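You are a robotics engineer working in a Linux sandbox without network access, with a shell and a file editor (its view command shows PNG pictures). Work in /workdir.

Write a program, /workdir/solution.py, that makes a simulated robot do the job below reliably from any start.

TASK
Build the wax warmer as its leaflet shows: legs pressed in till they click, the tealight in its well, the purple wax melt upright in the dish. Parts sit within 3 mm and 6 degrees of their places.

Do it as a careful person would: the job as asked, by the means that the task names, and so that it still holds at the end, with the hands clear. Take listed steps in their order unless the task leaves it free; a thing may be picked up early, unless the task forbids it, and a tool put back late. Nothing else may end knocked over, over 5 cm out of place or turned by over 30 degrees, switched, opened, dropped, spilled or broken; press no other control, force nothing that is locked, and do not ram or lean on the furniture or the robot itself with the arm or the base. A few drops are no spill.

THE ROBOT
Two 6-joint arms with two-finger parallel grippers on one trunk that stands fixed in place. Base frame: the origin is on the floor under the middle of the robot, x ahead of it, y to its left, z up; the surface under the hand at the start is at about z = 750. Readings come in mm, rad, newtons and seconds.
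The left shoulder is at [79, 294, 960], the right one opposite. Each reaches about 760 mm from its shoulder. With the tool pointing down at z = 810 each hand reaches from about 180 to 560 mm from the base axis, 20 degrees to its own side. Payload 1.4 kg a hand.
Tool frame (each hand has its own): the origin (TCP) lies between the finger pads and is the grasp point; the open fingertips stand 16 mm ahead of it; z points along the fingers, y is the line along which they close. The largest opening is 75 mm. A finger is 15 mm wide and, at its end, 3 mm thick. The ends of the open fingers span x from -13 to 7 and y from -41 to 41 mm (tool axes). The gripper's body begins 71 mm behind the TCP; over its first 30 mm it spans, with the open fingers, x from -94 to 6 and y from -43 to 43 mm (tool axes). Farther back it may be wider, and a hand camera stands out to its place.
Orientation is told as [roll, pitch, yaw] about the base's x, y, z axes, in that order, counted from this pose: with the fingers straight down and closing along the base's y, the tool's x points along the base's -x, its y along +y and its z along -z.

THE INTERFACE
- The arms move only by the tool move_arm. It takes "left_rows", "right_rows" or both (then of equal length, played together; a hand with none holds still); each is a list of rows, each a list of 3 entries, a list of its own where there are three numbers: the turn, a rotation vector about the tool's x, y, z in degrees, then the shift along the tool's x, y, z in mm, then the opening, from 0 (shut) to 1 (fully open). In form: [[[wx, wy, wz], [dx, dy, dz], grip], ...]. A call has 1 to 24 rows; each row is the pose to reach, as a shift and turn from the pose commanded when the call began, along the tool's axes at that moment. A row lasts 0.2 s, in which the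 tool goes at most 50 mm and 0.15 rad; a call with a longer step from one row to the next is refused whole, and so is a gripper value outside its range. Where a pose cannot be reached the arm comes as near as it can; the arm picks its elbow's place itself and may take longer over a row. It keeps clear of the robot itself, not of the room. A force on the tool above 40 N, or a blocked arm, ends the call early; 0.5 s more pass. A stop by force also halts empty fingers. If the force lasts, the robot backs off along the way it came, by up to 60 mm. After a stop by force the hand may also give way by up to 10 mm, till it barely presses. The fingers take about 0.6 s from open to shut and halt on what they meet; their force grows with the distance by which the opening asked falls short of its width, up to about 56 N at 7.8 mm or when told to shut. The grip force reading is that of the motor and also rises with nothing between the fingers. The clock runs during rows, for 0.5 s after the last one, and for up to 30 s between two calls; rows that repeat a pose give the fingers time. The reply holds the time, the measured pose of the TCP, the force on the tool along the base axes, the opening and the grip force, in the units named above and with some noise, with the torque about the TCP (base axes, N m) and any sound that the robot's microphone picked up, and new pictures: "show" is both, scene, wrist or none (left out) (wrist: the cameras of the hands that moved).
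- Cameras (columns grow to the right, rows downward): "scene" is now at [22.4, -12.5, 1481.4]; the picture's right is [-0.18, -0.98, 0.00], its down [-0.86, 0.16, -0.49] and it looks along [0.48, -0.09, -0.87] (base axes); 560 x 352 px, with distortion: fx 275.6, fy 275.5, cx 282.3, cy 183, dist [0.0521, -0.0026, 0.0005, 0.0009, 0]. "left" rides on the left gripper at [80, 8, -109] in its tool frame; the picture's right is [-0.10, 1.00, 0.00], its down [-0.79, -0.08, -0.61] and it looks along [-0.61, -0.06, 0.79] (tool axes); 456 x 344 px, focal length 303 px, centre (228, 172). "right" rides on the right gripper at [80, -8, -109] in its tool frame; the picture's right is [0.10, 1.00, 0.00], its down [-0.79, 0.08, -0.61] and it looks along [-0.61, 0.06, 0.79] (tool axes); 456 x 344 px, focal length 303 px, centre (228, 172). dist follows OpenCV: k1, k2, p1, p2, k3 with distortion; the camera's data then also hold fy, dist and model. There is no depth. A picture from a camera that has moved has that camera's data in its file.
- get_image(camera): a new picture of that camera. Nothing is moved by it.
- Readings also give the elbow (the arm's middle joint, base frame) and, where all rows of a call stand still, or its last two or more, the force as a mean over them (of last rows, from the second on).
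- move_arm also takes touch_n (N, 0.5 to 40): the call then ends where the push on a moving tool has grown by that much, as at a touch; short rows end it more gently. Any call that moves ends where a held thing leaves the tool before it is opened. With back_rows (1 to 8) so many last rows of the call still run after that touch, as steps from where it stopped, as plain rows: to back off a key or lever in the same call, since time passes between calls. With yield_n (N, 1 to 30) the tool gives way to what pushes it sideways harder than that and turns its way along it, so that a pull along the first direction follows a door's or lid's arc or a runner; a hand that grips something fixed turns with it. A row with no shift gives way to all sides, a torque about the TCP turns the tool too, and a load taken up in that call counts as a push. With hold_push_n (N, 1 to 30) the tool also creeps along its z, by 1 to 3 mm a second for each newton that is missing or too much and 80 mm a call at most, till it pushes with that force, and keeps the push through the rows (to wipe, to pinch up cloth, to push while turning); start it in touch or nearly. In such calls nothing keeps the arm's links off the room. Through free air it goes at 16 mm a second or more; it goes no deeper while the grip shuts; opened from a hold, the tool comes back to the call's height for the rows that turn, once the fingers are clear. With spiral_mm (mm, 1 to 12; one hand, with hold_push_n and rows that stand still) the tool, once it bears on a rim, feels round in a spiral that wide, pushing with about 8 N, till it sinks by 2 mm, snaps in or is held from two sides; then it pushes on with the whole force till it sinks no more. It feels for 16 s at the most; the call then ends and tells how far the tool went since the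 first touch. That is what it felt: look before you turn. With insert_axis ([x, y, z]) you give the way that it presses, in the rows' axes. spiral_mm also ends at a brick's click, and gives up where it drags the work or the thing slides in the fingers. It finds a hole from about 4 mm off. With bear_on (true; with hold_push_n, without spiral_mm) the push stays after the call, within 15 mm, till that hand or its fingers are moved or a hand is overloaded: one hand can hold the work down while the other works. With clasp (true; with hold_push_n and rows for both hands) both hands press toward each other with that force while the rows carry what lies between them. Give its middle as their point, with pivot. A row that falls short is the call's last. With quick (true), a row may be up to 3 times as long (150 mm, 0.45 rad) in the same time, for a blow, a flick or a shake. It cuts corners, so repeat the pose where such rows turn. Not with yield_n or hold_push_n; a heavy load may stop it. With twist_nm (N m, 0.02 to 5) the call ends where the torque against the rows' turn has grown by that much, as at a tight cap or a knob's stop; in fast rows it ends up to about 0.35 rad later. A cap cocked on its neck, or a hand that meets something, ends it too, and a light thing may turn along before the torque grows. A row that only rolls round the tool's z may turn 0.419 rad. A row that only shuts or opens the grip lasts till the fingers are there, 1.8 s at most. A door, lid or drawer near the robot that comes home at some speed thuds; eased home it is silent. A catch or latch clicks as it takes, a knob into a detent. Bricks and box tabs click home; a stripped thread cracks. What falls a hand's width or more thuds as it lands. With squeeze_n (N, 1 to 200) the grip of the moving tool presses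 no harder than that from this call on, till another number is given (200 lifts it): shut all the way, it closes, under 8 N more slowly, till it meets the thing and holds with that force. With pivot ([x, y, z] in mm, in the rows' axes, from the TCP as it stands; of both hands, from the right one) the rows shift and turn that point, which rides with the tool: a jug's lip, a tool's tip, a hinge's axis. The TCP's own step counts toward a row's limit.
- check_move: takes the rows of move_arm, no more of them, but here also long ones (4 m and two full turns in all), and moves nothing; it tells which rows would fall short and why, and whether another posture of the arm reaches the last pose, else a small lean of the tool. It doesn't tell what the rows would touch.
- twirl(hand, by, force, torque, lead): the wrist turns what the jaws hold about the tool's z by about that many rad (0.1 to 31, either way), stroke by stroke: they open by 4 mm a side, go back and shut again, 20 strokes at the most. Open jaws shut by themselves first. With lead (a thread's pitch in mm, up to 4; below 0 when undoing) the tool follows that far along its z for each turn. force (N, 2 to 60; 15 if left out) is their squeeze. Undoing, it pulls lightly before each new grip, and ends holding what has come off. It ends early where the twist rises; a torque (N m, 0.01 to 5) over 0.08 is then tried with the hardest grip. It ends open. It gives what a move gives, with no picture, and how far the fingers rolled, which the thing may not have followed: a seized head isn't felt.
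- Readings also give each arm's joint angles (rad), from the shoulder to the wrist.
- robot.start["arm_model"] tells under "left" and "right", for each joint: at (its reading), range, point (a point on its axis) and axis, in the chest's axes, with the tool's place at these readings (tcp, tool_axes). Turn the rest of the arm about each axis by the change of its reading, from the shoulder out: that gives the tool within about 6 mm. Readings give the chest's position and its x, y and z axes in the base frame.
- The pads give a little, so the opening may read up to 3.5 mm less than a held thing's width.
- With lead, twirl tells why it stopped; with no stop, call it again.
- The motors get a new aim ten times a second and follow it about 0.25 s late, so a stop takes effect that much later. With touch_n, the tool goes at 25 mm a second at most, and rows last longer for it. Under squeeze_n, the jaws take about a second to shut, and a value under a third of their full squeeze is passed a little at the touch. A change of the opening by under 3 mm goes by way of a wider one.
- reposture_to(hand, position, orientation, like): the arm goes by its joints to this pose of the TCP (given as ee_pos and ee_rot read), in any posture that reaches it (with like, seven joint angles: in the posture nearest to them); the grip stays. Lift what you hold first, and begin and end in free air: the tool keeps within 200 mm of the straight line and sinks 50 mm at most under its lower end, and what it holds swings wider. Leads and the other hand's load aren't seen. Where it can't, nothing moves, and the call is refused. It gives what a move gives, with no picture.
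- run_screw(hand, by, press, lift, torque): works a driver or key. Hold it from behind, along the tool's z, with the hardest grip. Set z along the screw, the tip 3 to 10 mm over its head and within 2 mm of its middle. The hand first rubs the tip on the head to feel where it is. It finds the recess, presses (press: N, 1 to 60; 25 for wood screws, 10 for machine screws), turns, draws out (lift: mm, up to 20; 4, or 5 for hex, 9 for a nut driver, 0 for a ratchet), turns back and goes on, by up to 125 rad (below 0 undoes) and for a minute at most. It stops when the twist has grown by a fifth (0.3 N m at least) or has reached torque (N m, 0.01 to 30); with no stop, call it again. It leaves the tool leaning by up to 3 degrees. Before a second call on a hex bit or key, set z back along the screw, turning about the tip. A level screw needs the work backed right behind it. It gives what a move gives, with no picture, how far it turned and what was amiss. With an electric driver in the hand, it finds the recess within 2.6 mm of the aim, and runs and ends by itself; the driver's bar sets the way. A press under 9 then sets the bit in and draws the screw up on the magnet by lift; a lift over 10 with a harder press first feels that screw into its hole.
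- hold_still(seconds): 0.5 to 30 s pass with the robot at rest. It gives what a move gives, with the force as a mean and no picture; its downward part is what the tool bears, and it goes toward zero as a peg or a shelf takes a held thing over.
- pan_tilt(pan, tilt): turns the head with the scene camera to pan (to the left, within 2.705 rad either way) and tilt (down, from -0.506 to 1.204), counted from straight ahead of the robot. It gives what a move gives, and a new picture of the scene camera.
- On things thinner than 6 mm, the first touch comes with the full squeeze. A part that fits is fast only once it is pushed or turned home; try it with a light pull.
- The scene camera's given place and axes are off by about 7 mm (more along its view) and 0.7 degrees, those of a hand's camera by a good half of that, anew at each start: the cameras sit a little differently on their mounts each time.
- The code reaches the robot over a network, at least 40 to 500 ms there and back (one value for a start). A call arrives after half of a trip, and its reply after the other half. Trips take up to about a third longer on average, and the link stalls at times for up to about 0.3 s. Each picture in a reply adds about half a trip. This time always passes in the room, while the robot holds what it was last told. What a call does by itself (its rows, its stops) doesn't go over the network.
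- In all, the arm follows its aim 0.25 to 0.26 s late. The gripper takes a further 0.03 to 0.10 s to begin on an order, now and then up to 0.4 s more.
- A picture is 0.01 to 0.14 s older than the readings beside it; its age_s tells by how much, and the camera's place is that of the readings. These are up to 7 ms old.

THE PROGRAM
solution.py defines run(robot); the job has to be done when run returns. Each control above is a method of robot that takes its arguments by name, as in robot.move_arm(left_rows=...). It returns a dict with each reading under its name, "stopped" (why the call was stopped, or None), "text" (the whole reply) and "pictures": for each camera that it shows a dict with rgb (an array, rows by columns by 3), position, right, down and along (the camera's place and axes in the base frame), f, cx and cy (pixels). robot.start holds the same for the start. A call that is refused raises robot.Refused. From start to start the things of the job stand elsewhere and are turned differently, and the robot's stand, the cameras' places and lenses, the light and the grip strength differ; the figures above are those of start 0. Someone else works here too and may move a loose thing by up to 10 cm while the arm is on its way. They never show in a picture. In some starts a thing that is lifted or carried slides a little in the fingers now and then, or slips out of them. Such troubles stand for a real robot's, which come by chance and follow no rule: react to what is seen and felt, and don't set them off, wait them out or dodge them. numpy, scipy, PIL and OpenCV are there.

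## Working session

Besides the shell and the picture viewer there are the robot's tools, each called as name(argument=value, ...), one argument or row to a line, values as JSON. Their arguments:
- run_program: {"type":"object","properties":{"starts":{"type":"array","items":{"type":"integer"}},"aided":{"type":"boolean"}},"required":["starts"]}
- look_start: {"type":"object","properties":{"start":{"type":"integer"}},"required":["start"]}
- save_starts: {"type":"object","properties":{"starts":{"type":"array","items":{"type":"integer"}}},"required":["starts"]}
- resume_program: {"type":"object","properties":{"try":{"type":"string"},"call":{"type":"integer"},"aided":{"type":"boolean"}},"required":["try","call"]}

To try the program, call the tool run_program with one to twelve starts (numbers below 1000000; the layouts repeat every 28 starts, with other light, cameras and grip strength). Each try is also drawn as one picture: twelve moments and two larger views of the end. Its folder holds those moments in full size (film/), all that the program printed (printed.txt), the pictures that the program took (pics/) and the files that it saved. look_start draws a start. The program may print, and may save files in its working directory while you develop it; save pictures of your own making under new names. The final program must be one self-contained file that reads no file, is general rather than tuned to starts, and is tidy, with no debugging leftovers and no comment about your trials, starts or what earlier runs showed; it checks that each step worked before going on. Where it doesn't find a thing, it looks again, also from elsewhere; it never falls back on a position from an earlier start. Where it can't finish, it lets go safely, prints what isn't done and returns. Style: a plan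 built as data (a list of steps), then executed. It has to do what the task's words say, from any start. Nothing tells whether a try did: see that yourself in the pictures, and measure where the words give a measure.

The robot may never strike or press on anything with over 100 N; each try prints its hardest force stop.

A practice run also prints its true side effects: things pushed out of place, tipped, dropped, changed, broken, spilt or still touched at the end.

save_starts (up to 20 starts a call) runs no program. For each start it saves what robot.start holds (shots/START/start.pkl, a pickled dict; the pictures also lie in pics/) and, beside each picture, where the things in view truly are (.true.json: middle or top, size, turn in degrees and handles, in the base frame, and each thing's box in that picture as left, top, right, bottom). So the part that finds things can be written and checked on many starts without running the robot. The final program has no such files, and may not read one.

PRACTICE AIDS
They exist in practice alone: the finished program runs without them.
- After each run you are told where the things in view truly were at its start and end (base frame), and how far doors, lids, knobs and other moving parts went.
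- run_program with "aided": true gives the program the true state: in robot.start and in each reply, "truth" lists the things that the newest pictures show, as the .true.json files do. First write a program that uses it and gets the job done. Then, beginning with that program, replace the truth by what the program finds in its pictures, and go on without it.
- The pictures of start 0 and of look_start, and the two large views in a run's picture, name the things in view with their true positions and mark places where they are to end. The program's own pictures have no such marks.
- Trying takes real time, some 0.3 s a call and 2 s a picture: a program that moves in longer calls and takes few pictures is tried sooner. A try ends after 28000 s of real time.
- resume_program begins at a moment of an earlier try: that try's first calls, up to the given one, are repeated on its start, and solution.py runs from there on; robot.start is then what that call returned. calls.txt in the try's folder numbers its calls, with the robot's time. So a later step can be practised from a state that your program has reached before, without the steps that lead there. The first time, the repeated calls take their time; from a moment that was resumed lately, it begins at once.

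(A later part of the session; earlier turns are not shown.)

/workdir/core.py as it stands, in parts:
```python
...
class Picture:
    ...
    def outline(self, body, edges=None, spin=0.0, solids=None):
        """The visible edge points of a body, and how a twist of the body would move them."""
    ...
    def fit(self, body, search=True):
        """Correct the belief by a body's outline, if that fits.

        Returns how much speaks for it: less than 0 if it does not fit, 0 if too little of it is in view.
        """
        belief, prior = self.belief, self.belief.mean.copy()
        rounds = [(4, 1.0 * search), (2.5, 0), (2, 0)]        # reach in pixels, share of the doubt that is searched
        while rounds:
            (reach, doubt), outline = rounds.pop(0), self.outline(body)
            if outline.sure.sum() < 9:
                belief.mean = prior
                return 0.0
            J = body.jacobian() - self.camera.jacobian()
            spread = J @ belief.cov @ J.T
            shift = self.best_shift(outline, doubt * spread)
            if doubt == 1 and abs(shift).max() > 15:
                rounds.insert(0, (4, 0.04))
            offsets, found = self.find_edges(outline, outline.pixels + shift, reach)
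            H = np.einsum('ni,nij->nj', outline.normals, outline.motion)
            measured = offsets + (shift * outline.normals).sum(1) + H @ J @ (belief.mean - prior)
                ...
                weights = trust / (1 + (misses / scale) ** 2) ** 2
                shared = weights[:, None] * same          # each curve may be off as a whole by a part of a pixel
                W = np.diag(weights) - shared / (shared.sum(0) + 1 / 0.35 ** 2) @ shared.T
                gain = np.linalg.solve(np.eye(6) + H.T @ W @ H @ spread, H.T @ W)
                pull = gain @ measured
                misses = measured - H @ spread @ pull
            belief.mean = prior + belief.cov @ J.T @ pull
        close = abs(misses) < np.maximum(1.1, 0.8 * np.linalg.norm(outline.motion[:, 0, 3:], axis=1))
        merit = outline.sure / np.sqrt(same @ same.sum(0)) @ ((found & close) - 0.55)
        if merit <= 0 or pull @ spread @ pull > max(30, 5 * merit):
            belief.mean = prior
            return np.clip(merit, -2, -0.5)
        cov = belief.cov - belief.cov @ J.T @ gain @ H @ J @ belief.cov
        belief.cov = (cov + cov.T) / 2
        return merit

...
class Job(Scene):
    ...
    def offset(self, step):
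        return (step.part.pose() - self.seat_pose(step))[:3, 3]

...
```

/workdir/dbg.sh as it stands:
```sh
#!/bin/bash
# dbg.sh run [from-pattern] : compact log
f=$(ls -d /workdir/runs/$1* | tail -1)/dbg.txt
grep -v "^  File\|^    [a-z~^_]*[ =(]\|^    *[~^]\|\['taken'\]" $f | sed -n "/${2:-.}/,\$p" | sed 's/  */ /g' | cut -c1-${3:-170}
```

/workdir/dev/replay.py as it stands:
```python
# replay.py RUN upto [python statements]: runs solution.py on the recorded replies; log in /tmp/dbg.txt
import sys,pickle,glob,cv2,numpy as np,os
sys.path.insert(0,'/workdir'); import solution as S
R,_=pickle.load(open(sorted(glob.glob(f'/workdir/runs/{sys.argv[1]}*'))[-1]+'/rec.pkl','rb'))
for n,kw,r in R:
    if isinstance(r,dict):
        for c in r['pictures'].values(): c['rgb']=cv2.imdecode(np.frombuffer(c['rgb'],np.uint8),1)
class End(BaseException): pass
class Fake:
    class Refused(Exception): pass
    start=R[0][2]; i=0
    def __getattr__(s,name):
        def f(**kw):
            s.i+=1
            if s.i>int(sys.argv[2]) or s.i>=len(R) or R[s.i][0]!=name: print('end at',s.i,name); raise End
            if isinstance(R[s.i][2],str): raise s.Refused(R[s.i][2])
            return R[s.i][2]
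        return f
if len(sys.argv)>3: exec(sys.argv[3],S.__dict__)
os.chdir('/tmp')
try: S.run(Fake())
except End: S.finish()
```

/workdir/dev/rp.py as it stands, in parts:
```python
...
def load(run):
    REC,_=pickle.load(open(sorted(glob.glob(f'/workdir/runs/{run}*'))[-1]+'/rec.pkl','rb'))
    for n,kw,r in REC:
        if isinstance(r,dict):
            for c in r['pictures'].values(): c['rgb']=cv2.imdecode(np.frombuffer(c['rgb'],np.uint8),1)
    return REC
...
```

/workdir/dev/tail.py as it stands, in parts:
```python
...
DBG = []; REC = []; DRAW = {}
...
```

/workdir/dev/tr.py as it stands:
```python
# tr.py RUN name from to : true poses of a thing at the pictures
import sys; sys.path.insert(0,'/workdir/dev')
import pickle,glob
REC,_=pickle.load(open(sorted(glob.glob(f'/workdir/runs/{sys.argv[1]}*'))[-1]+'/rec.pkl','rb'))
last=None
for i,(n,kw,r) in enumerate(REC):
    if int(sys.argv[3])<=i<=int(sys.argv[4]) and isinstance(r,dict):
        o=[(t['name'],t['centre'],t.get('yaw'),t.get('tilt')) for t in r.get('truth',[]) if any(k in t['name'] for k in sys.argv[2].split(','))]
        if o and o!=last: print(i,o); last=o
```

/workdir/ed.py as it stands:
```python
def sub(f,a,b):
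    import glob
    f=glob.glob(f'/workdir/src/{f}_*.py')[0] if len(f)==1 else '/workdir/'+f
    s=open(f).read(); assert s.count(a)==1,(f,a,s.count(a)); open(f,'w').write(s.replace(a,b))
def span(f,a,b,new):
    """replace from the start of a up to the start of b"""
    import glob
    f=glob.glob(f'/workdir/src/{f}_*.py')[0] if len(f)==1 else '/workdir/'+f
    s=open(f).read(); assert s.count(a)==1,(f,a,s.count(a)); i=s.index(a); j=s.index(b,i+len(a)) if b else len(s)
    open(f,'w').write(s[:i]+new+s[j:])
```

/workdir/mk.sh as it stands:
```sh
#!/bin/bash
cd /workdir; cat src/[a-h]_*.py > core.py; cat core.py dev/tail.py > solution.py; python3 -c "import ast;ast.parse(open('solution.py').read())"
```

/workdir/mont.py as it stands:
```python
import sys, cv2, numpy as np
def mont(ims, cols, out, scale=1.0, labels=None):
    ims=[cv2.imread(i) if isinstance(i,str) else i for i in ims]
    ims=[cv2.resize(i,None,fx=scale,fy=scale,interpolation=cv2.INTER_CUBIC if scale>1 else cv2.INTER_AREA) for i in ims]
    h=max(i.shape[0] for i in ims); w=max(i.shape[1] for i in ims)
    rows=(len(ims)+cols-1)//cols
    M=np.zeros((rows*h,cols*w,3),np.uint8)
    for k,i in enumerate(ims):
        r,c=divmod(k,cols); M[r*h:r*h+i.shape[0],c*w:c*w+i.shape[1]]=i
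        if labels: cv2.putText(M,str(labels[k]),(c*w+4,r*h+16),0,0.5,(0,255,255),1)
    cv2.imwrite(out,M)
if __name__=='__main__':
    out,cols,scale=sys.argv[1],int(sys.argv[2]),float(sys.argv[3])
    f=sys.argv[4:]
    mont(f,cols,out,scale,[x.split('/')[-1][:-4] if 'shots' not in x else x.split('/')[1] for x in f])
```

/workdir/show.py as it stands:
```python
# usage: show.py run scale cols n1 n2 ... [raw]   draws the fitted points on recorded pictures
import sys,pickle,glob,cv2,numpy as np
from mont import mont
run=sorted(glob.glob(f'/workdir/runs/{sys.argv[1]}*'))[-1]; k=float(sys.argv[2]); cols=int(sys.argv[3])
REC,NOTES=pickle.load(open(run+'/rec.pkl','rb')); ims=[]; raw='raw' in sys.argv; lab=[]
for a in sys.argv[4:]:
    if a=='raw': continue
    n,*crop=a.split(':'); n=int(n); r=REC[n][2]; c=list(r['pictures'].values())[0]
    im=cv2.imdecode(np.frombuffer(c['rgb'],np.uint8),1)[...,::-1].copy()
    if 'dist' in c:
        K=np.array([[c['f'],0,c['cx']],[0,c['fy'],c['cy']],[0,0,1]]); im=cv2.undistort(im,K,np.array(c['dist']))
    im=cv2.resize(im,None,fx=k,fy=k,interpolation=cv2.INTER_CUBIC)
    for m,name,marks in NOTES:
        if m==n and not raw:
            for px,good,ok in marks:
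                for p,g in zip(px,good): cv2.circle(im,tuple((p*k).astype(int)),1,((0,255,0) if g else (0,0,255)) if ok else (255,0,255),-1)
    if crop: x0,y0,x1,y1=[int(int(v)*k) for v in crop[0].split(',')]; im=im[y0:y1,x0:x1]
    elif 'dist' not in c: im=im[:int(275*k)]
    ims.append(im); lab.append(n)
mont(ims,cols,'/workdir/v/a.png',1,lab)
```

```bash
cd /workdir && python3 show.py 036_start73 4 4 56:220,80,340,200 64:220,70,340,190 84:220,70,340,190 104:220,70,340,190 224:200,60,320,180 232:200,60,320,180 231:150,100,300,220 238:150,100,300,220; python3 dev/tr.py 036_start73 "tealight,base" 43 112 | head -40
```

```text
43 [('warmer base', [497.0, -85.0, 761.0], 170.0, 0), ('beeswax tealight', [273.0, -203.0, 758.0], -155.0, 0)]
44 [('warmer base', [497.0, -85.0, 761.0], 170.0, 0), ('beeswax tealight', [273.0, -202.0, 758.0], -155.0, 0)]
45 [('warmer base', [497.0, -85.0, 761.0], 170.0, 0), ('beeswax tealight', [273.0, -202.0, 787.0], -155.0, 0)]
48 [('warmer base', [497.0, -85.0, 761.0], 170.0, 0), ('beeswax tealight', [498.0, -91.0, 919.0], -124.0, 7)]
49 [('warmer base', [497.0, -85.0, 761.0], 170.0, 0), ('beeswax tealight', [494.0, -86.0, 825.0], -123.0, 1)]
52 [('warmer base', [497.0, -85.0, 761.0], 170.0, 0), ('beeswax tealight', [495.0, -83.0, 801.0], -123.0, 1)]
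53 [('warmer base', [497.0, -85.0, 761.0], 170.0, 0), ('beeswax tealight', [495.0, -83.0, 800.0], -123.0, 1)]
57 [('warmer base', [497.0, -85.0, 761.0], 170.0, 0), ('beeswax tealight', [496.0, -83.0, 790.0], -123.0, 0)]
58 [('warmer base', [497.0, -85.0, 761.0], 170.0, 0), ('beeswax tealight', [493.0, -84.0, 784.0], -124.0, 1)]
59 [('warmer base', [497.0, -85.0, 761.0], 170.0, 0), ('beeswax tealight', [495.0, -84.0, 784.0], -123.0, 1)]
60 [('warmer base', [497.0, -85.0, 761.0], 170.0, 0), ('beeswax tealight', [496.0, -82.0, 783.0], -123.0, 1)]
61 [('warmer base', [497.0, -85.0, 761.0], 170.0, 0), ('beeswax tealight', [495.0, -85.0, 785.0], -123.0, 1)]
62 [('warmer base', [497.0, -85.0, 761.0], 170.0, 0), ('beeswax tealight', [495.0, -84.0, 785.0], -123.0, 1)]
65 [('warmer base', [497.0, -85.0, 761.0], 170.0, 0), ('beeswax tealight', [495.0, -82.0, 782.0], -123.0, 1)]
66 [('warmer base', [497.0, -85.0, 761.0], 170.0, 0), ('beeswax tealight', [494.0, -83.0, 783.0], -123.0, 1)]
67 [('warmer base', [497.0, -85.0, 761.0], 170.0, 0), ('beeswax tealight', [496.0, -81.0, 783.0], -123.0, 1)]
68 [('warmer base', [497.0, -85.0, 761.0], 170.0, 0), ('beeswax tealight', [495.0, -85.0, 787.0], -123.0, 1)]
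72 [('warmer base', [497.0, -85.0, 761.0], 170.0, 0), ('beeswax tealight', [495.0, -84.0, 785.0], -123.0, 1)]
73 [('warmer base', [497.0, -85.0, 761.0], 170.0, 0), ('beeswax tealight', [494.0, -82.0, 783.0], -123.0, 1)]
74 [('warmer base', [497.0, -85.0, 761.0], 170.0, 0), ('beeswax tealight', [496.0, -82.0, 784.0], -123.0, 1)]
75 [('warmer base', [497.0, -85.0, 761.0], 170.0, 0), ('beeswax tealight', [494.0, -83.0, 783.0], -123.0, 1)]
79 [('warmer base', [497.0, -85.0, 761.0], 170.0, 0), ('beeswax tealight', [496.0, -84.0, 780.0], -123.0, 1)]
81 [('warmer base', [497.0, -85.0, 761.0], 170.0, 0), ('beeswax tealight', [495.0, -83.0, 780.0], -123.0, 1)]
85 [('warmer base', [497.0, -85.0, 761.0], 170.0, 0), ('beeswax tealight', [495.0, -81.0, 787.0], -123.0, 0)]
86 [('warmer base', [497.0, -85.0, 761.0], 170.0, 0), ('beeswax tealight', [495.0, -85.0, 788.0], -123.0, 0)]
87 [('warmer base', [497.0, -85.0, 761.0], 170.0, 0), ('beeswax tealight', [495.0, -83.0, 785.0], -123.0, 0)]
91 [('warmer base', [497.0, -85.0, 761.0], 170.0, 0), ('beeswax tealight', [496.0, -85.0, 780.0], -123.0, 1)]
93 [('warmer base', [497.0, -85.0, 761.0], 170.0, 0), ('beeswax tealight', [496.0, -84.0, 780.0], -123.0, 1)]
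97 [('warmer base', [497.0, -85.0, 761.0], 170.0, 0), ('beeswax tealight', [495.0, -82.0, 790.0], -123.0, 0)]
98 [('warmer base', [497.0, -85.0, 761.0], 170.0, 0), ('beeswax tealight', [496.0, -85.0, 786.0], -123.0, 1)]
99 [('warmer base', [497.0, -85.0, 761.0], 170.0, 0), ('beeswax tealight', [494.0, -83.0, 783.0], -123.0, 0)]
100 [('warmer base', [497.0, -85.0, 761.0], 170.0, 0), ('beeswax tealight', [495.0, -82.0, 783.0], -123.0, 0)]
101 [('warmer base', [497.0, -85.0, 761.0], 170.0, 0), ('beeswax tealight', [496.0, -84.0, 786.0], -123.0, 0)]
102 [('warmer base', [497.0, -85.0, 761.0], 170.0, 0), ('beeswax tealight', [496.0, -83.0, 786.0], -123.0, 0)]
105 [('warmer base', [497.0, -85.0, 761.0], 170.0, 0), ('beeswax tealight', [494.0, -82.0, 782.0], -123.0, 0)]
106 [('warmer base', [497.0, -85.0, 761.0], 170.0, 0), ('beeswax tealight', [495.0, -83.0, 783.0], -120.0, 1)]
107 [('warmer base', [497.0, -85.0, 761.0], 170.0, 0), ('beeswax tealight', [495.0, -83.0, 785.0], -120.0, 2)]
108 [('warmer base', [497.0, -85.0, 761.0], 170.0, 0), ('beeswax tealight', [493.0, -83.0, 782.0], -120.0, 1)]
109 [('warmer base', [497.0, -85.0, 761.0], 170.0, 0), ('beeswax tealight', [493.0, -82.0, 782.0], -120.0, 1)]
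112 [('warmer base', [497.0, -85.0, 761.0], 170.0, 0), ('beeswax tealight', [493.0, -81.0, 853.0], -121.0, 1)]
```

View /workdir/v/a.png

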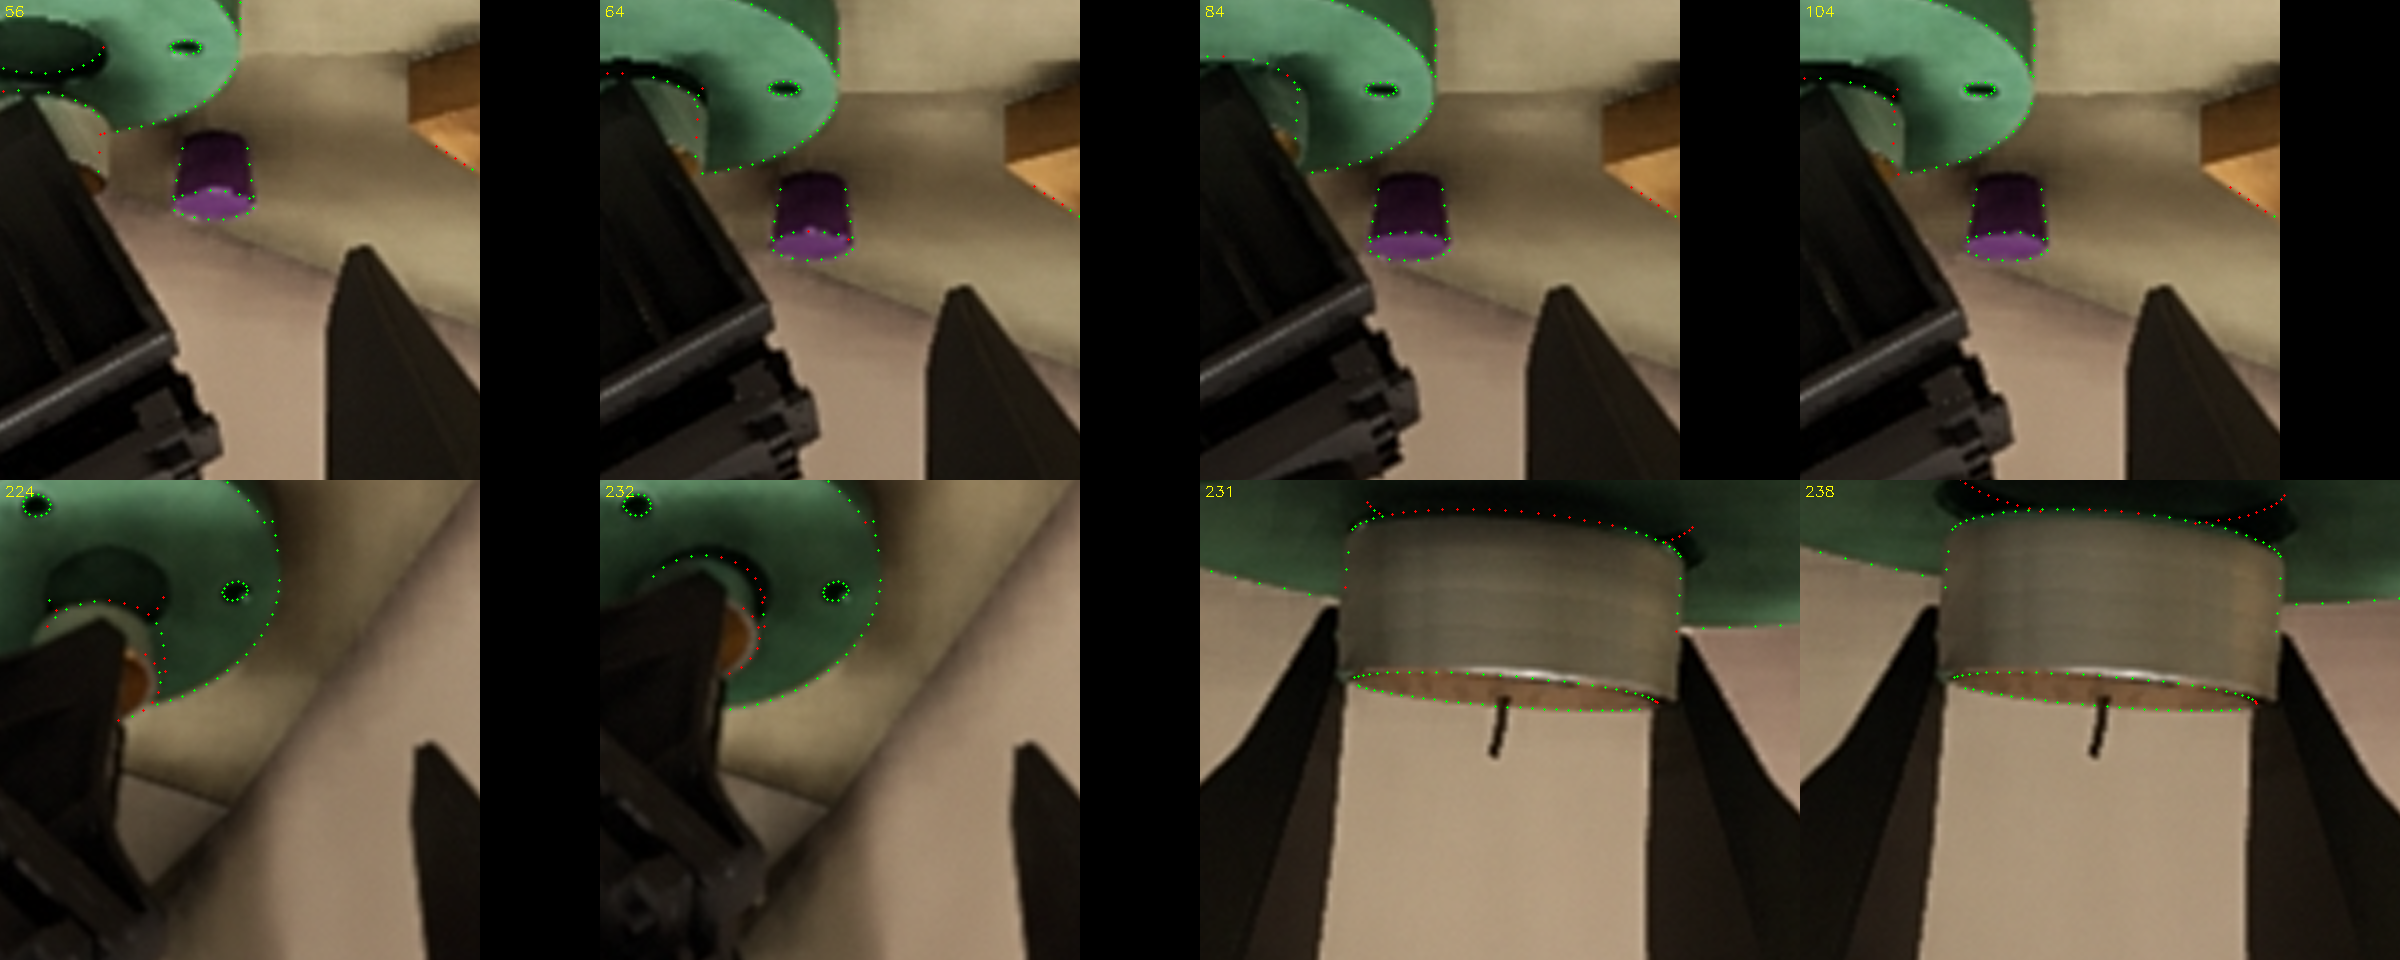

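```bash
cd /workdir && cat dev/tr.py; cat > /tmp/firstcheck.py <<'E'
_ch = Job.check_hold
def ch(self, arm, landmarks=(), watched=False, sunk=False):
    _ch(self, arm, landmarks, watched, sunk)
    if landmarks:
        t=[r for n,k,r in REC if isinstance(r,dict) and 'truth' in r and n=='hold_still'][-1]['truth']
        g=lambda n:[np.array(x.get('middle',x.get('position')),float) for x in t if n in x['name']][0]
        true=(g('tealight')-g('warmer base'))[:2]; bel=self.offset(STEP[0])[:2]
        print('ERR', np.round(bel-true,1), '%.1f'%np.linalg.norm(bel-true), [str(x)[:70] for x in DBG if isinstance(x,Note)][-1]); raise SystemExit
Job.check_hold=ch
E
python3 - <<'E'
import pickle
R,_=pickle.load(open('/workdir/runs/036_start73/rec.pkl','rb'))
print(R[54][0], R[54][2]['truth'][:2])
E
```

```text
# tr.py RUN name from to : true poses of a thing at the pictures
import sys; sys.path.insert(0,'/workdir/dev')
import pickle,glob
REC,_=pickle.load(open(sorted(glob.glob(f'/workdir/runs/{sys.argv[1]}*'))[-1]+'/rec.pkl','rb'))
last=None
for i,(n,kw,r) in enumerate(REC):
    if int(sys.argv[3])<=i<=int(sys.argv[4]) and isinstance(r,dict):
        o=[(t['name'],t['centre'],t.get('yaw'),t.get('tilt')) for t in r.get('truth',[]) if any(k in t['name'] for k in sys.argv[2].split(','))]
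        if o and o!=last: print(i,o); last=o
hold_still [{'name': 'warmer base', 'centre': [497.0, -85.0, 761.0], 'size': [110.0, 110.0, 22.0], 'yaw': 170.0, 'tilt': 0, 'foot_top_z': [750.0, 772.0]}, {'name': 'beeswax tealight', 'centre': [495.0, -83.0, 800.0], 'size': [38.0, 38.0, 16.0], 'yaw': -123.0, 'tilt': 1, 'foot_top_z': [792.0, 808.0]}]
```

```bash
cd /workdir && sed -i "s/x.get('middle',x.get('position'))/x['centre']/" /tmp/firstcheck.py && cat > dev/first.sh <<'E'
#!/bin/bash
cd /workdir
ls runs | grep ^036 | xargs -P2 -I{} sh -c 'echo {} $(OMP_NUM_THREADS=1 python3 dev/replay.py {} 140 "$(cat /tmp/oldroute.py /tmp/firstcheck.py)" 2>&1 | grep "ERR\|end at\|Error")' | sort
E
chmod +x dev/first.sh; dev/first.sh > /tmp/before.txt; cat /tmp/before.txt
cat > /tmp/e.py <<'E'
from ed import *
sub('e', """            if outline.sure.sum() < 9:
                belief.mean = prior
""", """            if len(outline.pixels) < 9:
                belief.mean = prior
""")
sub('e', """        merit = outline.sure / np.sqrt(same @ same.sum(0)) @ ((found & close) - 0.55)
""", """        telling = outline.sure.sum() >= 9
        merit = (outline.sure | ~telling) / np.sqrt(same @ same.sum(0)) @ ((found & close) - 0.55)
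""")
sub('e', "            return np.clip(merit, -2, -0.5)\n", "            return np.clip(merit, -2, -0.5) * telling\n")
E
python3 /tmp/e.py; ./mk.sh; dev/first.sh > /tmp/after.txt; cat /tmp/after.txt
```

```text
036_start29 ERR [2.3 0.2] 2.3 pic #55 l base(112 100 d3.1) teali(29 78 d0.1)
036_start34 ERR [-1. 1.] 1.4 pic #67 r base(91 81 d1.1) teali(80 100 d0.1)
036_start61 ERR [1.2 0.5] 1.3 pic #55 l base(122 100 d2.7) teali(29 89 d1.5)
036_start63 ERR [-0.3 -0.3] 0.4 pic #57 r base(126 97 d4.3) teali(30 92 d1.6)
036_start64 ERR [0.8 0.8] 1.1 pic #53 l base(113 100 d4.2) teali(28 100 d0.2)
036_start65 ERR [ 1.9 -0.7] 2.0 pic #54 l base(113 100 d2.7) teali(31 45 d0.2)
036_start67 ERR [-0.3 0.3] 0.4 pic #52 l base(114 99 d2.2) teali(29 100 d0.2)
036_start68 ERR [0.9 0.3] 1.0 pic #55 l base(122 100 d3.6) teali(29 100 d0.6)
036_start70 ERR [ 1.2 -1. ] 1.6 pic #91 r base(114 100 d2.3) teali(28 62 d0.5)
036_start71 ERR [ 1. -0.] 1.0 pic #51 l base(127 100 d3.4) teali(32 83 d0.4)
036_start72 ERR [2.6 2.1] 3.4 pic #53 l base(128 99 d0.9) teali(29 22 d0.3)
036_start73 ERR [ 2.4 -1.5] 2.8 pic #56 r base(108 91 d1.7) teali(24 0 d0.1)
036_start29 ERR [ 1. -0.5] 1.1 pic #55 l base(112 100 d3.1) teali(27 57 d1.8)
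036_start34 ERR [-0.9 1. ] 1.3 pic #67 r base(91 80 d1.1) teali(80 100 d0.1)
036_start61 ERR [1. 0.5] 1.1 pic #55 l base(122 100 d2.7) teali(28 88 d1.7)
036_start63 ERR [-0.3 -0.2] 0.4 pic #57 r base(126 98 d4.3) teali(30 92 d1.5)
036_start64 ERR [-0. 0.3] 0.3 pic #53 l base(113 100 d4.2) teali(28 100 d1.0)
036_start65 ERR [ 0.5 -1. ] 1.2 pic #54 l base(113 100 d2.7) teali(28 75 d1.5)
036_start67 ERR [-0.3 0.3] 0.4 pic #52 l base(114 99 d2.2) teali(29 100 d0.2)
036_start68 ERR [0.9 0.3] 1.0 pic #55 l base(122 100 d3.6) teali(29 100 d0.6)
036_start70 end at 57 hold_still
036_start71 ERR [ 1. -0.] 1.0 pic #51 l base(127 100 d3.4) teali(32 83 d0.4)
036_start72 ERR [1.8 1.6] 2.4 pic #53 l base(128 99 d0.9) teali(27 57 d1.0)
036_start73 ERR [0.7 0.1] 0.7 pic #56 r base(108 92 d1.7) teali(21 67 d2.6)
```

```bash
cd /workdir && python3 dev/replay.py 036_start70 70 "$(cat /tmp/oldroute.py)" 2>&1 | tail -5 | cut -c1-250; sed -n 28,70p /tmp/dbg.txt | cut -c1-200;  ./dbg.sh 036_start70 | sed -n 31,66p; python3 show.py 036_start70 1 4 34 38 43 44 51 52 raw
```

```text
the tealight is not where it was; trying again
end at 57 hold_still
INJECTED
survey cpu 18
  pic #32 s base(73 100 d4.6) leg b!(9 33 d0.0) [wood 0.80 0.54] ring(86 82 d0.3) dish(34 70 d0.4) teali(16 86 d0.1) melt(16 100 d0.5)
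GRASP tealight in its well right pitch 25 h 24 head 30 q [0.6 0.7 1.7 0.3 1.6 0. ] to [443.1  73.5 766.8] cpu 24
pick cpu 24
  #33 r n2 p [ 179.4 -518.  1059.4] F [0 0 0] w 66.1  
  #34 r n23 p [446.5 -74.  851.7] F [0 0 0] w 66.1  
  pic #36 r teali(50 100 d2.1)
  #37 r n4 p [444.7 -72.9 798.7] F [0 1 0] w 66.1  
  pic #39 r teali!(68 0 d0.0)
MISHAP the tealight is not where it was
back_off cpu 26
  #40 r n8 p [446.9 -72.1 870.9] F [0 0 0] w 66.1  
survey cpu 26
  #41 r n10 p [ 272.8 -174.5 1055.4] F [1 0 0] w 66.1  
  #42 r n20 p [ 180.6 -518.2 1061.8] F [0 0 1] w 66.1  
  pic #43 s base(73 100 d0.0) leg b!(9 44 d0.0) [wood 0.80 0.54] ring(86 80 d0.0) dish(35 75 d0.1) melt(16 100 d0.2)
find cpu 29
  pic #44 s [wax 0.40 0.00] [None 0.87 0.50]
identify at [455.6 -58.4 758.1] -24
  #45 r n2 p [ 180.2 -518.4 1061.9] F [-1 -1 -1] w 75.0  
  #46 r n22 p [408.2 -97.3 833.4] F [-1 -2  0] w 75.0  
  #47 l n22 p [324.1  65.4 917.1] F [1 0 1] w 74.9  
  pic #49 r base(79 97 d1.6) leg b(20 75 d0.3) ring(33 86 d0.3) dish(30 100 d0.4) leg(25 100 d0.2) leg(34 100 d0.1) teali(45 48 d23.3)
  pic #50 l base(104 99 d1.0) leg b(12 100 d0.1) dish(81 83 d0.2) melt(19 100 d0.3) leg(35 97 d0.2) teali(25 19 d23.3)
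  WEIGH tealight merit 0.4 middle [444.6 -42.4 752.2] tilt 84 dir 19 on None cpu 38
identify at [370. -38. 766.] 0
  #51 l n7 p [ 255.2  128.7 1056.9] F [1 0 1] w 74.9  
  #52 l n21 p [ 192.5  526.1 1053.9] F [-1 -1  0] w 74.9  
  #53 r n11 p [ 274.3 -175.2 1058.1] F [-1  0 -1] w 75.0  
  #54 r n19 p [ 179.4 -517.5 1056.3] F [0 0 0] w 75.0  
  #55 r n22 p [331.6 -80.6 848.2] F [0 0 0] w 75.0  
  #56 l n23 p [268.9  73.  883.4] F [0 0 0] w 74.9   lag [ -1  30  50 -83   0   0]
END leaflet [ 610.6 -245.8  750. ] 0 tilt 0.0
END base [444.   73.6 749.6] 57 tilt 0.1
END leg block [621.2 140.9 750.1] 15 tilt 0.0
END ring [407.2 255.2 764.1] -39 tilt 0.0
END dish [ 399.2 -140.3  750.2] 0 tilt 0.0
END melt [ 408.2 -259.7  749.8] 0 tilt 0.0
END leg [634.4  93.5 760.7] 15 tilt 0.2
END leg [620.9 141.6 760.8] 15 tilt 0.1
END leg [607.4 190.  761. ] 15 tilt 0.2
END ring rest [407.2 255.2 750.1] -39 tilt 0.0
GRASP tealight in its well right pitch 25 h 24 head 30 q [0.5 0.7 1.7 0.3 1.6 0. ] to [443. 73.5 766.8] cpu 18
pick cpu 18
 #33 r n2 p [ 179.4 -518. 1059.4] F [0 0 0] w 66.1 
 #34 r n24 p [446.5 -74. 851.7] F [0 0 0] w 66.1 
 pic #36 r teali(50 100 d2.1)
 #37 r n4 p [444.7 -72.9 798.7] F [0 1 0] w 66.1 
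 pic #39 r teali!(68 0 d0.0)
MISHAP the tealight is not where it was
back_off cpu 18
 #40 r n8 p [446.9 -72.1 870.9] F [0 0 0] w 66.1 
survey cpu 18
 #41 r n10 p [ 272.8 -174.5 1055.4] F [1 0 0] w 66.1 
 #42 r n20 p [ 180.6 -518.2 1061.8] F [0 0 1] w 66.1 
 pic #43 s base(73 100 d0.0) leg b!(9 33 d0.0) [wood 0.80 0.54] ring(86 80 d0.0) dish(35 75 d0.1) melt(16 100 d0.2)
find cpu 21
 pic #44 s [wax 0.40 0.00] [None 0.87 0.51]
identify at [455.6 -58.5 758.1] -22
 #45 r n2 p [ 180.2 -518.4 1061.9] F [-1 -1 -1] w 75.0 
 #46 r n22 p [408.2 -97.3 833.4] F [-1 -2 0] w 75.0 
 #47 l n22 p [324.1 65.4 917.1] F [1 0 1] w 74.9 
 pic #49 r base(79 97 d1.6) leg b(20 75 d0.3) ring(32 86 d0.3) dish(30 100 d0.4) leg(25 100 d0.2) leg(34 97 d0.1) teali!(50 0 d0.0)
 pic #50 l base(104 99 d1.0) leg b(12 100 d0.1) dish(81 83 d0.2) melt(19 100 d0.2) leg(35 97 d0.2) teali!(31 0 d0.0)
 WEIGH tealight merit -0.8 middle [455.5 -58.2 758. ] tilt 0 dir -32 on None cpu 28
identify at [370. -38. 766.] 0
 #51 l n7 p [ 255.2 128.7 1056.9] F [1 0 1] w 74.9 
 #52 l n21 p [ 192.5 526.1 1053.9] F [-1 -1 0] w 74.9 
 #53 r n11 p [ 274.3 -175.2 1058.1] F [-1 0 -1] w 75.0 
 #54 r n19 p [ 179.4 -517.5 1056.3] F [0 0 0] w 75.0 
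 #55 r n22 p [331.6 -80.6 848.2] F [0 0 0] w 75.0 
 #56 l n24 p [268.9 73. 883.4] F [0 0 0] w 74.9 
 #57 l n1 p [267. 74.7 865.2] F [0 1 1] w 74.9 
 pic #59 r base(128 100 d2.4) leg b!(24 42 d0.0) ring!(79 27 d0.0) dish(82 98 d0.3) leg(34 94 d0.1) leg(35 100 d0.1) leg(33 88 d0.2) teali(49 100 d91.3)
 pic #60 l base(128 99 d1.3) dish(78 72 d0.1) melt(20 100 d0.2) teali(36 100 d91.2)
 WEIGH tealight merit 5.3 middle [367.5 -36.8 757.9] tilt 0 dir -124 on None cpu 34
 #61 l n8 p [ 238.9 109.3 1055.1] F [-1 0 -2] w 74.9 
 #62 l n22 p [ 194.7 525.5 1055.1] F [2 0 0] w 74.9 Traceback (most recent call last):
  File "/workdir/show.py", line 8, in <module>
    n,*crop=a.split(':'); n=int(n); r=REC[n][2]; c=list(r['pictures'].values())[0]
                                                   ~~~~~~~~~~~~~~~~~~~~~~~~~~~~^^^
IndexError: list index out of range
```

```bash
cd /workdir && for d in runs/03[3-6]*; do echo $(basename $d) $(grep -m1 "pic #.* s " $d/dbg.txt | grep -o "\[[a-z]* [0-9.]* [0-9.]*\]"); done; ls shots | tr '\n' ' '; ls dev
```

```text
033_start28 [white 0.62 0.56] [green 0.98 0.34] [wood 0.88 0.54] [black 0.94 0.21] [white 1.00 0.07] [wax 1.00 0.05] [purple 1.00 0.00]
033_start29 [white 0.64 0.55] [green 0.98 0.33] [wood 0.88 0.54] [black 0.93 0.21] [white 1.00 0.07] [wax 1.00 0.10] [purple 1.00 0.00]
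033_start30 [white 0.62 0.54] [green 0.98 0.32] [wood 0.88 0.52] [black 0.89 0.20] [white 1.00 0.30] [wax 1.00 0.03] [purple 1.00 0.00]
033_start32 [white 0.61 0.54] [green 0.98 0.33] [wood 0.87 0.52] [black 0.90 0.20] [white 1.00 0.07] [wax 0.97 0.09] [purple 1.00 0.00]
033_start34 [white 0.57 0.52] [green 0.98 0.34] [wood 0.89 0.53] [black 0.84 0.38] [white 0.99 0.13] [wax 1.00 0.55] [purple 1.00 0.00]
033_start35 [white 0.61 0.57] [green 0.99 0.33] [wood 0.88 0.53] [black 0.89 0.20] [white 1.00 0.05] [wax 0.96 0.04] [purple 1.00 0.00]
033_start38 [white 0.63 0.55] [green 0.99 0.34] [wood 0.79 0.54] [black 0.97 0.22] [white 1.00 0.05] [wax 0.99 0.01] [purple 1.00 0.00]
033_start41 [white 0.62 0.56] [green 0.98 0.34] [wood 0.89 0.54] [black 0.96 0.22] [white 0.96 0.06] [wax 1.00 0.36] [purple 1.00 0.00]
034_start29 [white 0.64 0.55] [green 0.79 0.32] [wood 0.91 0.55] [black 0.93 0.21] [white 1.00 0.07] [purple 0.99 0.00]
035_start2 [white 0.64 0.56] [green 1.00 0.34] [wood 0.88 0.53] [black 0.91 0.21] [white 1.00 0.20] [wax 1.00 0.03] [purple 1.00 0.00]
036_start29 [white 0.64 0.54] [green 0.98 0.33] [wood 0.88 0.54] [black 0.93 0.21] [white 1.00 0.07] [wax 1.00 0.11] [purple 1.00 0.00]
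036_start34 [white 0.57 0.51] [green 0.98 0.34] [wood 0.88 0.55] [black 0.83 0.38] [white 0.99 0.07] [wax 1.00 0.55] [purple 1.00 0.00]
036_start61 [white 0.62 0.55] [green 0.98 0.34] [wood 0.88 0.54] [black 0.98 0.23] [white 1.00 0.04] [wax 1.00 0.27] [purple 1.00 0.00]
036_start63 [white 0.58 0.52] [green 0.97 0.34] [wood 0.88 0.54] [black 0.95 0.21] [white 1.00 0.05] [wax 0.98 0.05] [purple 1.00 0.00]
036_start64 [white 0.63 0.56] [green 0.99 0.33] [wood 0.88 0.52] [black 0.92 0.22] [white 1.00 0.15] [wax 0.95 0.20] [purple 0.99 0.00]
036_start65 [white 0.68 0.59] [green 0.99 0.34] [wood 0.86 0.54] [black 0.82 0.19] [white 0.99 0.18] [wax 0.85 0.15] [purple 0.99 0.00]
036_start67 [white 0.61 0.55] [green 0.99 0.34] [wood 0.79 0.50] [black 0.90 0.20] [white 1.00 0.06] [wax 1.00 0.01] [purple 1.00 0.00]
036_start68 [white 0.68 0.58] [green 0.99 0.33] [wood 0.79 0.53] [black 0.71 0.17] [white 1.00 0.10] [wax 0.94 0.03] [purple 1.00 0.00]
036_start70 [white 0.64 0.56] [green 0.99 0.33] [wood 0.80 0.55] [black 0.81 0.19] [white 1.00 0.06] [wax 0.29 0.01] [purple 1.00 0.00]
036_start71 [white 0.63 0.54] [green 0.99 0.32] [wood 0.82 0.54] [black 0.85 0.20] [white 1.00 0.13] [wax 0.98 0.00] [purple 1.00 0.00]
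036_start72 [white 0.61 0.53] [green 0.98 0.33] [wood 0.88 0.53] [black 0.96 0.22] [white 1.00 0.31] [wax 1.00 0.16] [purple 0.99 0.00]
036_start73 [white 0.61 0.55] [green 0.98 0.33] [wood 0.89 0.53] [black 0.92 0.21] [white 1.00 0.10] [wax 0.98 0.52] [purple 1.00 0.00]
0 1 10 11 12 13 14 15 16 17 2 3 4 5 6 7 8 9 ana.py
arm_overlay.py
drops.py
e1.py
e2.py
e3.py
e4.py
e5.py
e6.py
f1.py
f2.py
f3.py
f4.py
f5.py
f6.py
first.sh
first_fit.py
fit0.py
fits.pkl
fits2.pkl
g1.py
g2.py
g3.py
heights.py
k0.py
kin.py
lib0.py
lib1.py
mc.py
mcdraw.py
plans.py
r1.py
replay.py
rp.py
slips.py
t1.py
tail.py
tr.py
truth.py
x1.py
x1a.py
```

```bash
cd /workdir && python3 show.py 036_start70 2 2 5 44 raw
```

```text
(no output)
```

View /workdir/v/a.png

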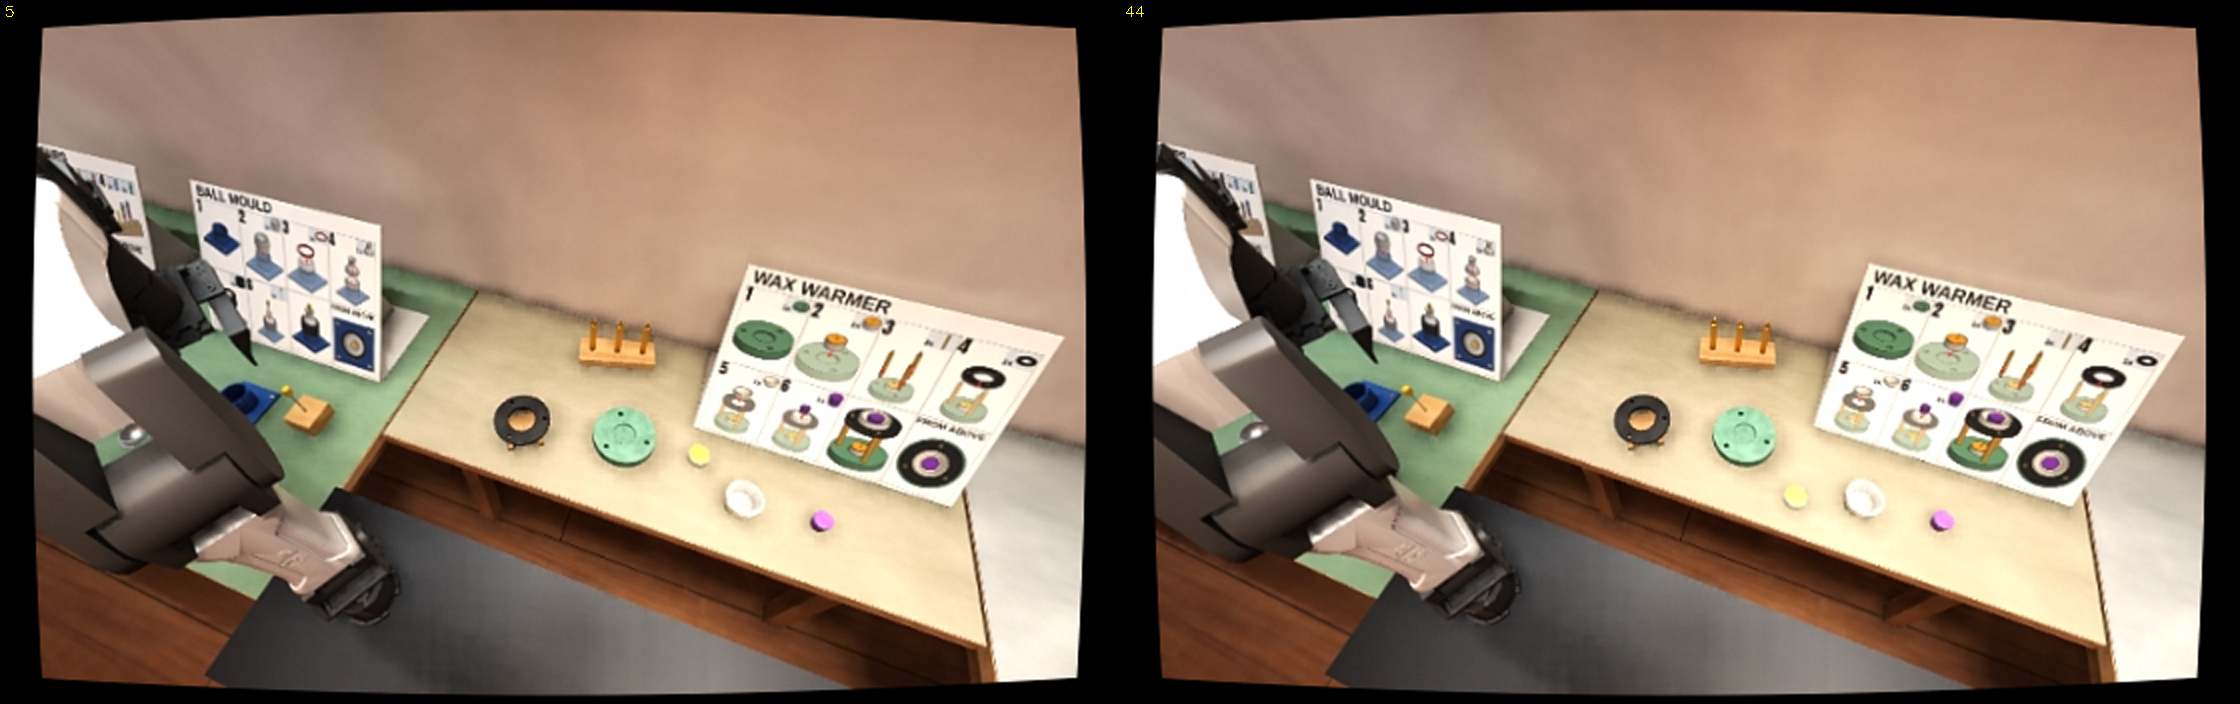

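save_starts(
  starts=[84,85,86,87,88,89,90,91,92,93,94,95,96,97,98,99,100,101,70,42],
)

```text
shots/84: start.pkl, pics/000_scene.true.json, pics/000_right.true.json, pics/000_left.true.json
shots/85: start.pkl, pics/000_scene.true.json, pics/000_right.true.json, pics/000_left.true.json
shots/86: start.pkl, pics/000_scene.true.json, pics/000_right.true.json, pics/000_left.true.json
shots/87: start.pkl, pics/000_scene.true.json, pics/000_right.true.json, pics/000_left.true.json
shots/88: start.pkl, pics/000_scene.true.json, pics/000_right.true.json, pics/000_left.true.json
shots/89: start.pkl, pics/000_scene.true.json, pics/000_right.true.json, pics/000_left.true.json
shots/90: start.pkl, pics/000_scene.true.json, pics/000_right.true.json, pics/000_left.true.json
shots/91: start.pkl, pics/000_scene.true.json, pics/000_right.true.json, pics/000_left.true.json
shots/92: start.pkl, pics/000_scene.true.json, pics/000_right.true.json, pics/000_left.true.json
shots/93: start.pkl, pics/000_scene.true.json, pics/000_right.true.json, pics/000_left.true.json
shots/94: start.pkl, pics/000_scene.true.json, pics/000_right.true.json, pics/000_left.true.json
shots/95: start.pkl, pics/000_scene.true.json, pics/000_right.true.json, pics/000_left.true.json
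shots/96: start.pkl, pics/000_scene.true.json, pics/000_right.true.json, pics/000_left.true.json
shots/97: start.pkl, pics/000_scene.true.json, pics/000_right.true.json, pics/000_left.true.json
shots/98: start.pkl, pics/000_scene.true.json, pics/000_right.true.json, pics/000_left.true.json
shots/99: start.pkl, pics/000_scene.true.json, pics/000_right.true.json, pics/000_left.true.json
shots/100: start.pkl, pics/000_scene.true.json, pics/000_right.true.json, pics/000_left.true.json
shots/101: start.pkl, pics/000_scene.true.json, pics/000_right.true.json, pics/000_left.true.json
shots/70: start.pkl, pics/000_scene.true.json, pics/000_right.true.json, pics/000_left.true.json
shots/42: start.pkl, pics/000_scene.true.json, pics/000_right.true.json, pics/000_left.true.json
```

save_starts(
  starts=[112,113,114,115,116,117,118,119,120,121,122,123,124,125,126,127,128,129,43,44],
)

```text
shots/112: start.pkl, pics/000_scene.true.json, pics/000_right.true.json, pics/000_left.true.json
shots/113: start.pkl, pics/000_scene.true.json, pics/000_right.true.json, pics/000_left.true.json
shots/114: start.pkl, pics/000_scene.true.json, pics/000_right.true.json, pics/000_left.true.json
shots/115: start.pkl, pics/000_scene.true.json, pics/000_right.true.json, pics/000_left.true.json
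shots/116: start.pkl, pics/000_scene.true.json, pics/000_right.true.json, pics/000_left.true.json
shots/117: start.pkl, pics/000_scene.true.json, pics/000_right.true.json, pics/000_left.true.json
shots/118: start.pkl, pics/000_scene.true.json, pics/000_right.true.json, pics/000_left.true.json
shots/119: start.pkl, pics/000_scene.true.json, pics/000_right.true.json, pics/000_left.true.json
shots/120: start.pkl, pics/000_scene.true.json, pics/000_right.true.json, pics/000_left.true.json
shots/121: start.pkl, pics/000_scene.true.json, pics/000_right.true.json, pics/000_left.true.json
shots/122: start.pkl, pics/000_scene.true.json, pics/000_right.true.json, pics/000_left.true.json
shots/123: start.pkl, pics/000_scene.true.json, pics/000_right.true.json, pics/000_left.true.json
shots/124: start.pkl, pics/000_scene.true.json, pics/000_right.true.json, pics/000_left.true.json
shots/125: start.pkl, pics/000_scene.true.json, pics/000_right.true.json, pics/000_left.true.json
shots/126: start.pkl, pics/000_scene.true.json, pics/000_right.true.json, pics/000_left.true.json
shots/127: start.pkl, pics/000_scene.true.json, pics/000_right.true.json, pics/000_left.true.json
shots/128: start.pkl, pics/000_scene.true.json, pics/000_right.true.json, pics/000_left.true.json
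shots/129: start.pkl, pics/000_scene.true.json, pics/000_right.true.json, pics/000_left.true.json
shots/43: start.pkl, pics/000_scene.true.json, pics/000_right.true.json, pics/000_left.true.json
shots/44: start.pkl, pics/000_scene.true.json, pics/000_right.true.json, pics/000_left.true.json
```

save_starts(
  starts=[140,141,142,143,144,145,146,147,148,149,150,151,152,153,154,155,156,157,45,40],
)

```text
shots/140: start.pkl, pics/000_scene.true.json, pics/000_right.true.json, pics/000_left.true.json
shots/141: start.pkl, pics/000_scene.true.json, pics/000_right.true.json, pics/000_left.true.json
shots/142: start.pkl, pics/000_scene.true.json, pics/000_right.true.json, pics/000_left.true.json
shots/143: start.pkl, pics/000_scene.true.json, pics/000_right.true.json, pics/000_left.true.json
shots/144: start.pkl, pics/000_scene.true.json, pics/000_right.true.json, pics/000_left.true.json
shots/145: start.pkl, pics/000_scene.true.json, pics/000_right.true.json, pics/000_left.true.json
shots/146: start.pkl, pics/000_scene.true.json, pics/000_right.true.json, pics/000_left.true.json
shots/147: start.pkl, pics/000_scene.true.json, pics/000_right.true.json, pics/000_left.true.json
shots/148: start.pkl, pics/000_scene.true.json, pics/000_right.true.json, pics/000_left.true.json
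shots/149: start.pkl, pics/000_scene.true.json, pics/000_right.true.json, pics/000_left.true.json
shots/150: start.pkl, pics/000_scene.true.json, pics/000_right.true.json, pics/000_left.true.json
shots/151: start.pkl, pics/000_scene.true.json, pics/000_right.true.json, pics/000_left.true.json
shots/152: start.pkl, pics/000_scene.true.json, pics/000_right.true.json, pics/000_left.true.json
shots/153: start.pkl, pics/000_scene.true.json, pics/000_right.true.json, pics/000_left.true.json
shots/154: start.pkl, pics/000_scene.true.json, pics/000_right.true.json, pics/000_left.true.json
shots/155: start.pkl, pics/000_scene.true.json, pics/000_right.true.json, pics/000_left.true.json
shots/156: start.pkl, pics/000_scene.true.json, pics/000_right.true.json, pics/000_left.true.json
shots/157: start.pkl, pics/000_scene.true.json, pics/000_right.true.json, pics/000_left.true.json
shots/45: start.pkl, pics/000_scene.true.json, pics/000_right.true.json, pics/000_left.true.json
shots/40: start.pkl, pics/000_scene.true.json, pics/000_right.true.json, pics/000_left.true.json
```

```bash
cd /workdir && ls shots/0 shots/0/pics; python3 -c "
import json;print(json.load(open('shots/0/pics/000_scene.true.json')))" | cut -c1-900
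```

```text
shots/0:
pics
start.pkl

shots/0/pics:
000_left.json
000_left.png
000_left.true.json
000_right.json
000_right.png
000_right.true.json
000_scene.json
000_scene.png
000_scene.true.json
{'time_s': 0.0, 'things': [{'name': 'warmer base', 'centre': [543.0, 8.0, 761.0], 'size': [110.0, 110.0, 22.0], 'yaw': -145.0, 'tilt': 0, 'foot_top_z': [750.0, 772.0], 'box': [230, 142, 263, 174]}, {'name': 'beeswax tealight', 'centre': [374.0, -13.0, 758.0], 'size': [38.0, 38.0, 16.0], 'yaw': 112.0, 'tilt': 0, 'foot_top_z': [750.0, 766.0], 'box': [255, 202, 268, 213]}, {'name': 'dish ring', 'centre': [370.0, 161.0, 768.0], 'size': [102.0, 102.0, 8.0], 'yaw': -54.0, 'tilt': 0, 'foot_top_z': [764.0, 772.0], 'box': [180, 198, 218, 233]}, {'name': 'warmer dish', 'centre': [356.0, -364.0, 763.0], 'size': [58.0, 58.0, 26.0], 'yaw': -20.0, 'tilt': 0, 'foot_top_z': [750.0, 776.0], 'box': [371, 181, 393, 201]}, {'name': 'wax melt', 'centre': [328.0, -123.0, 762.0], 'size': [30.0, 30.0, 24.0], 'yaw': -17.0, 'tilt': 0, 'foot_top_z': [750.0, 774.0], 'box': [297, 208, 308, 218]}, {'name': 'warmer le
```

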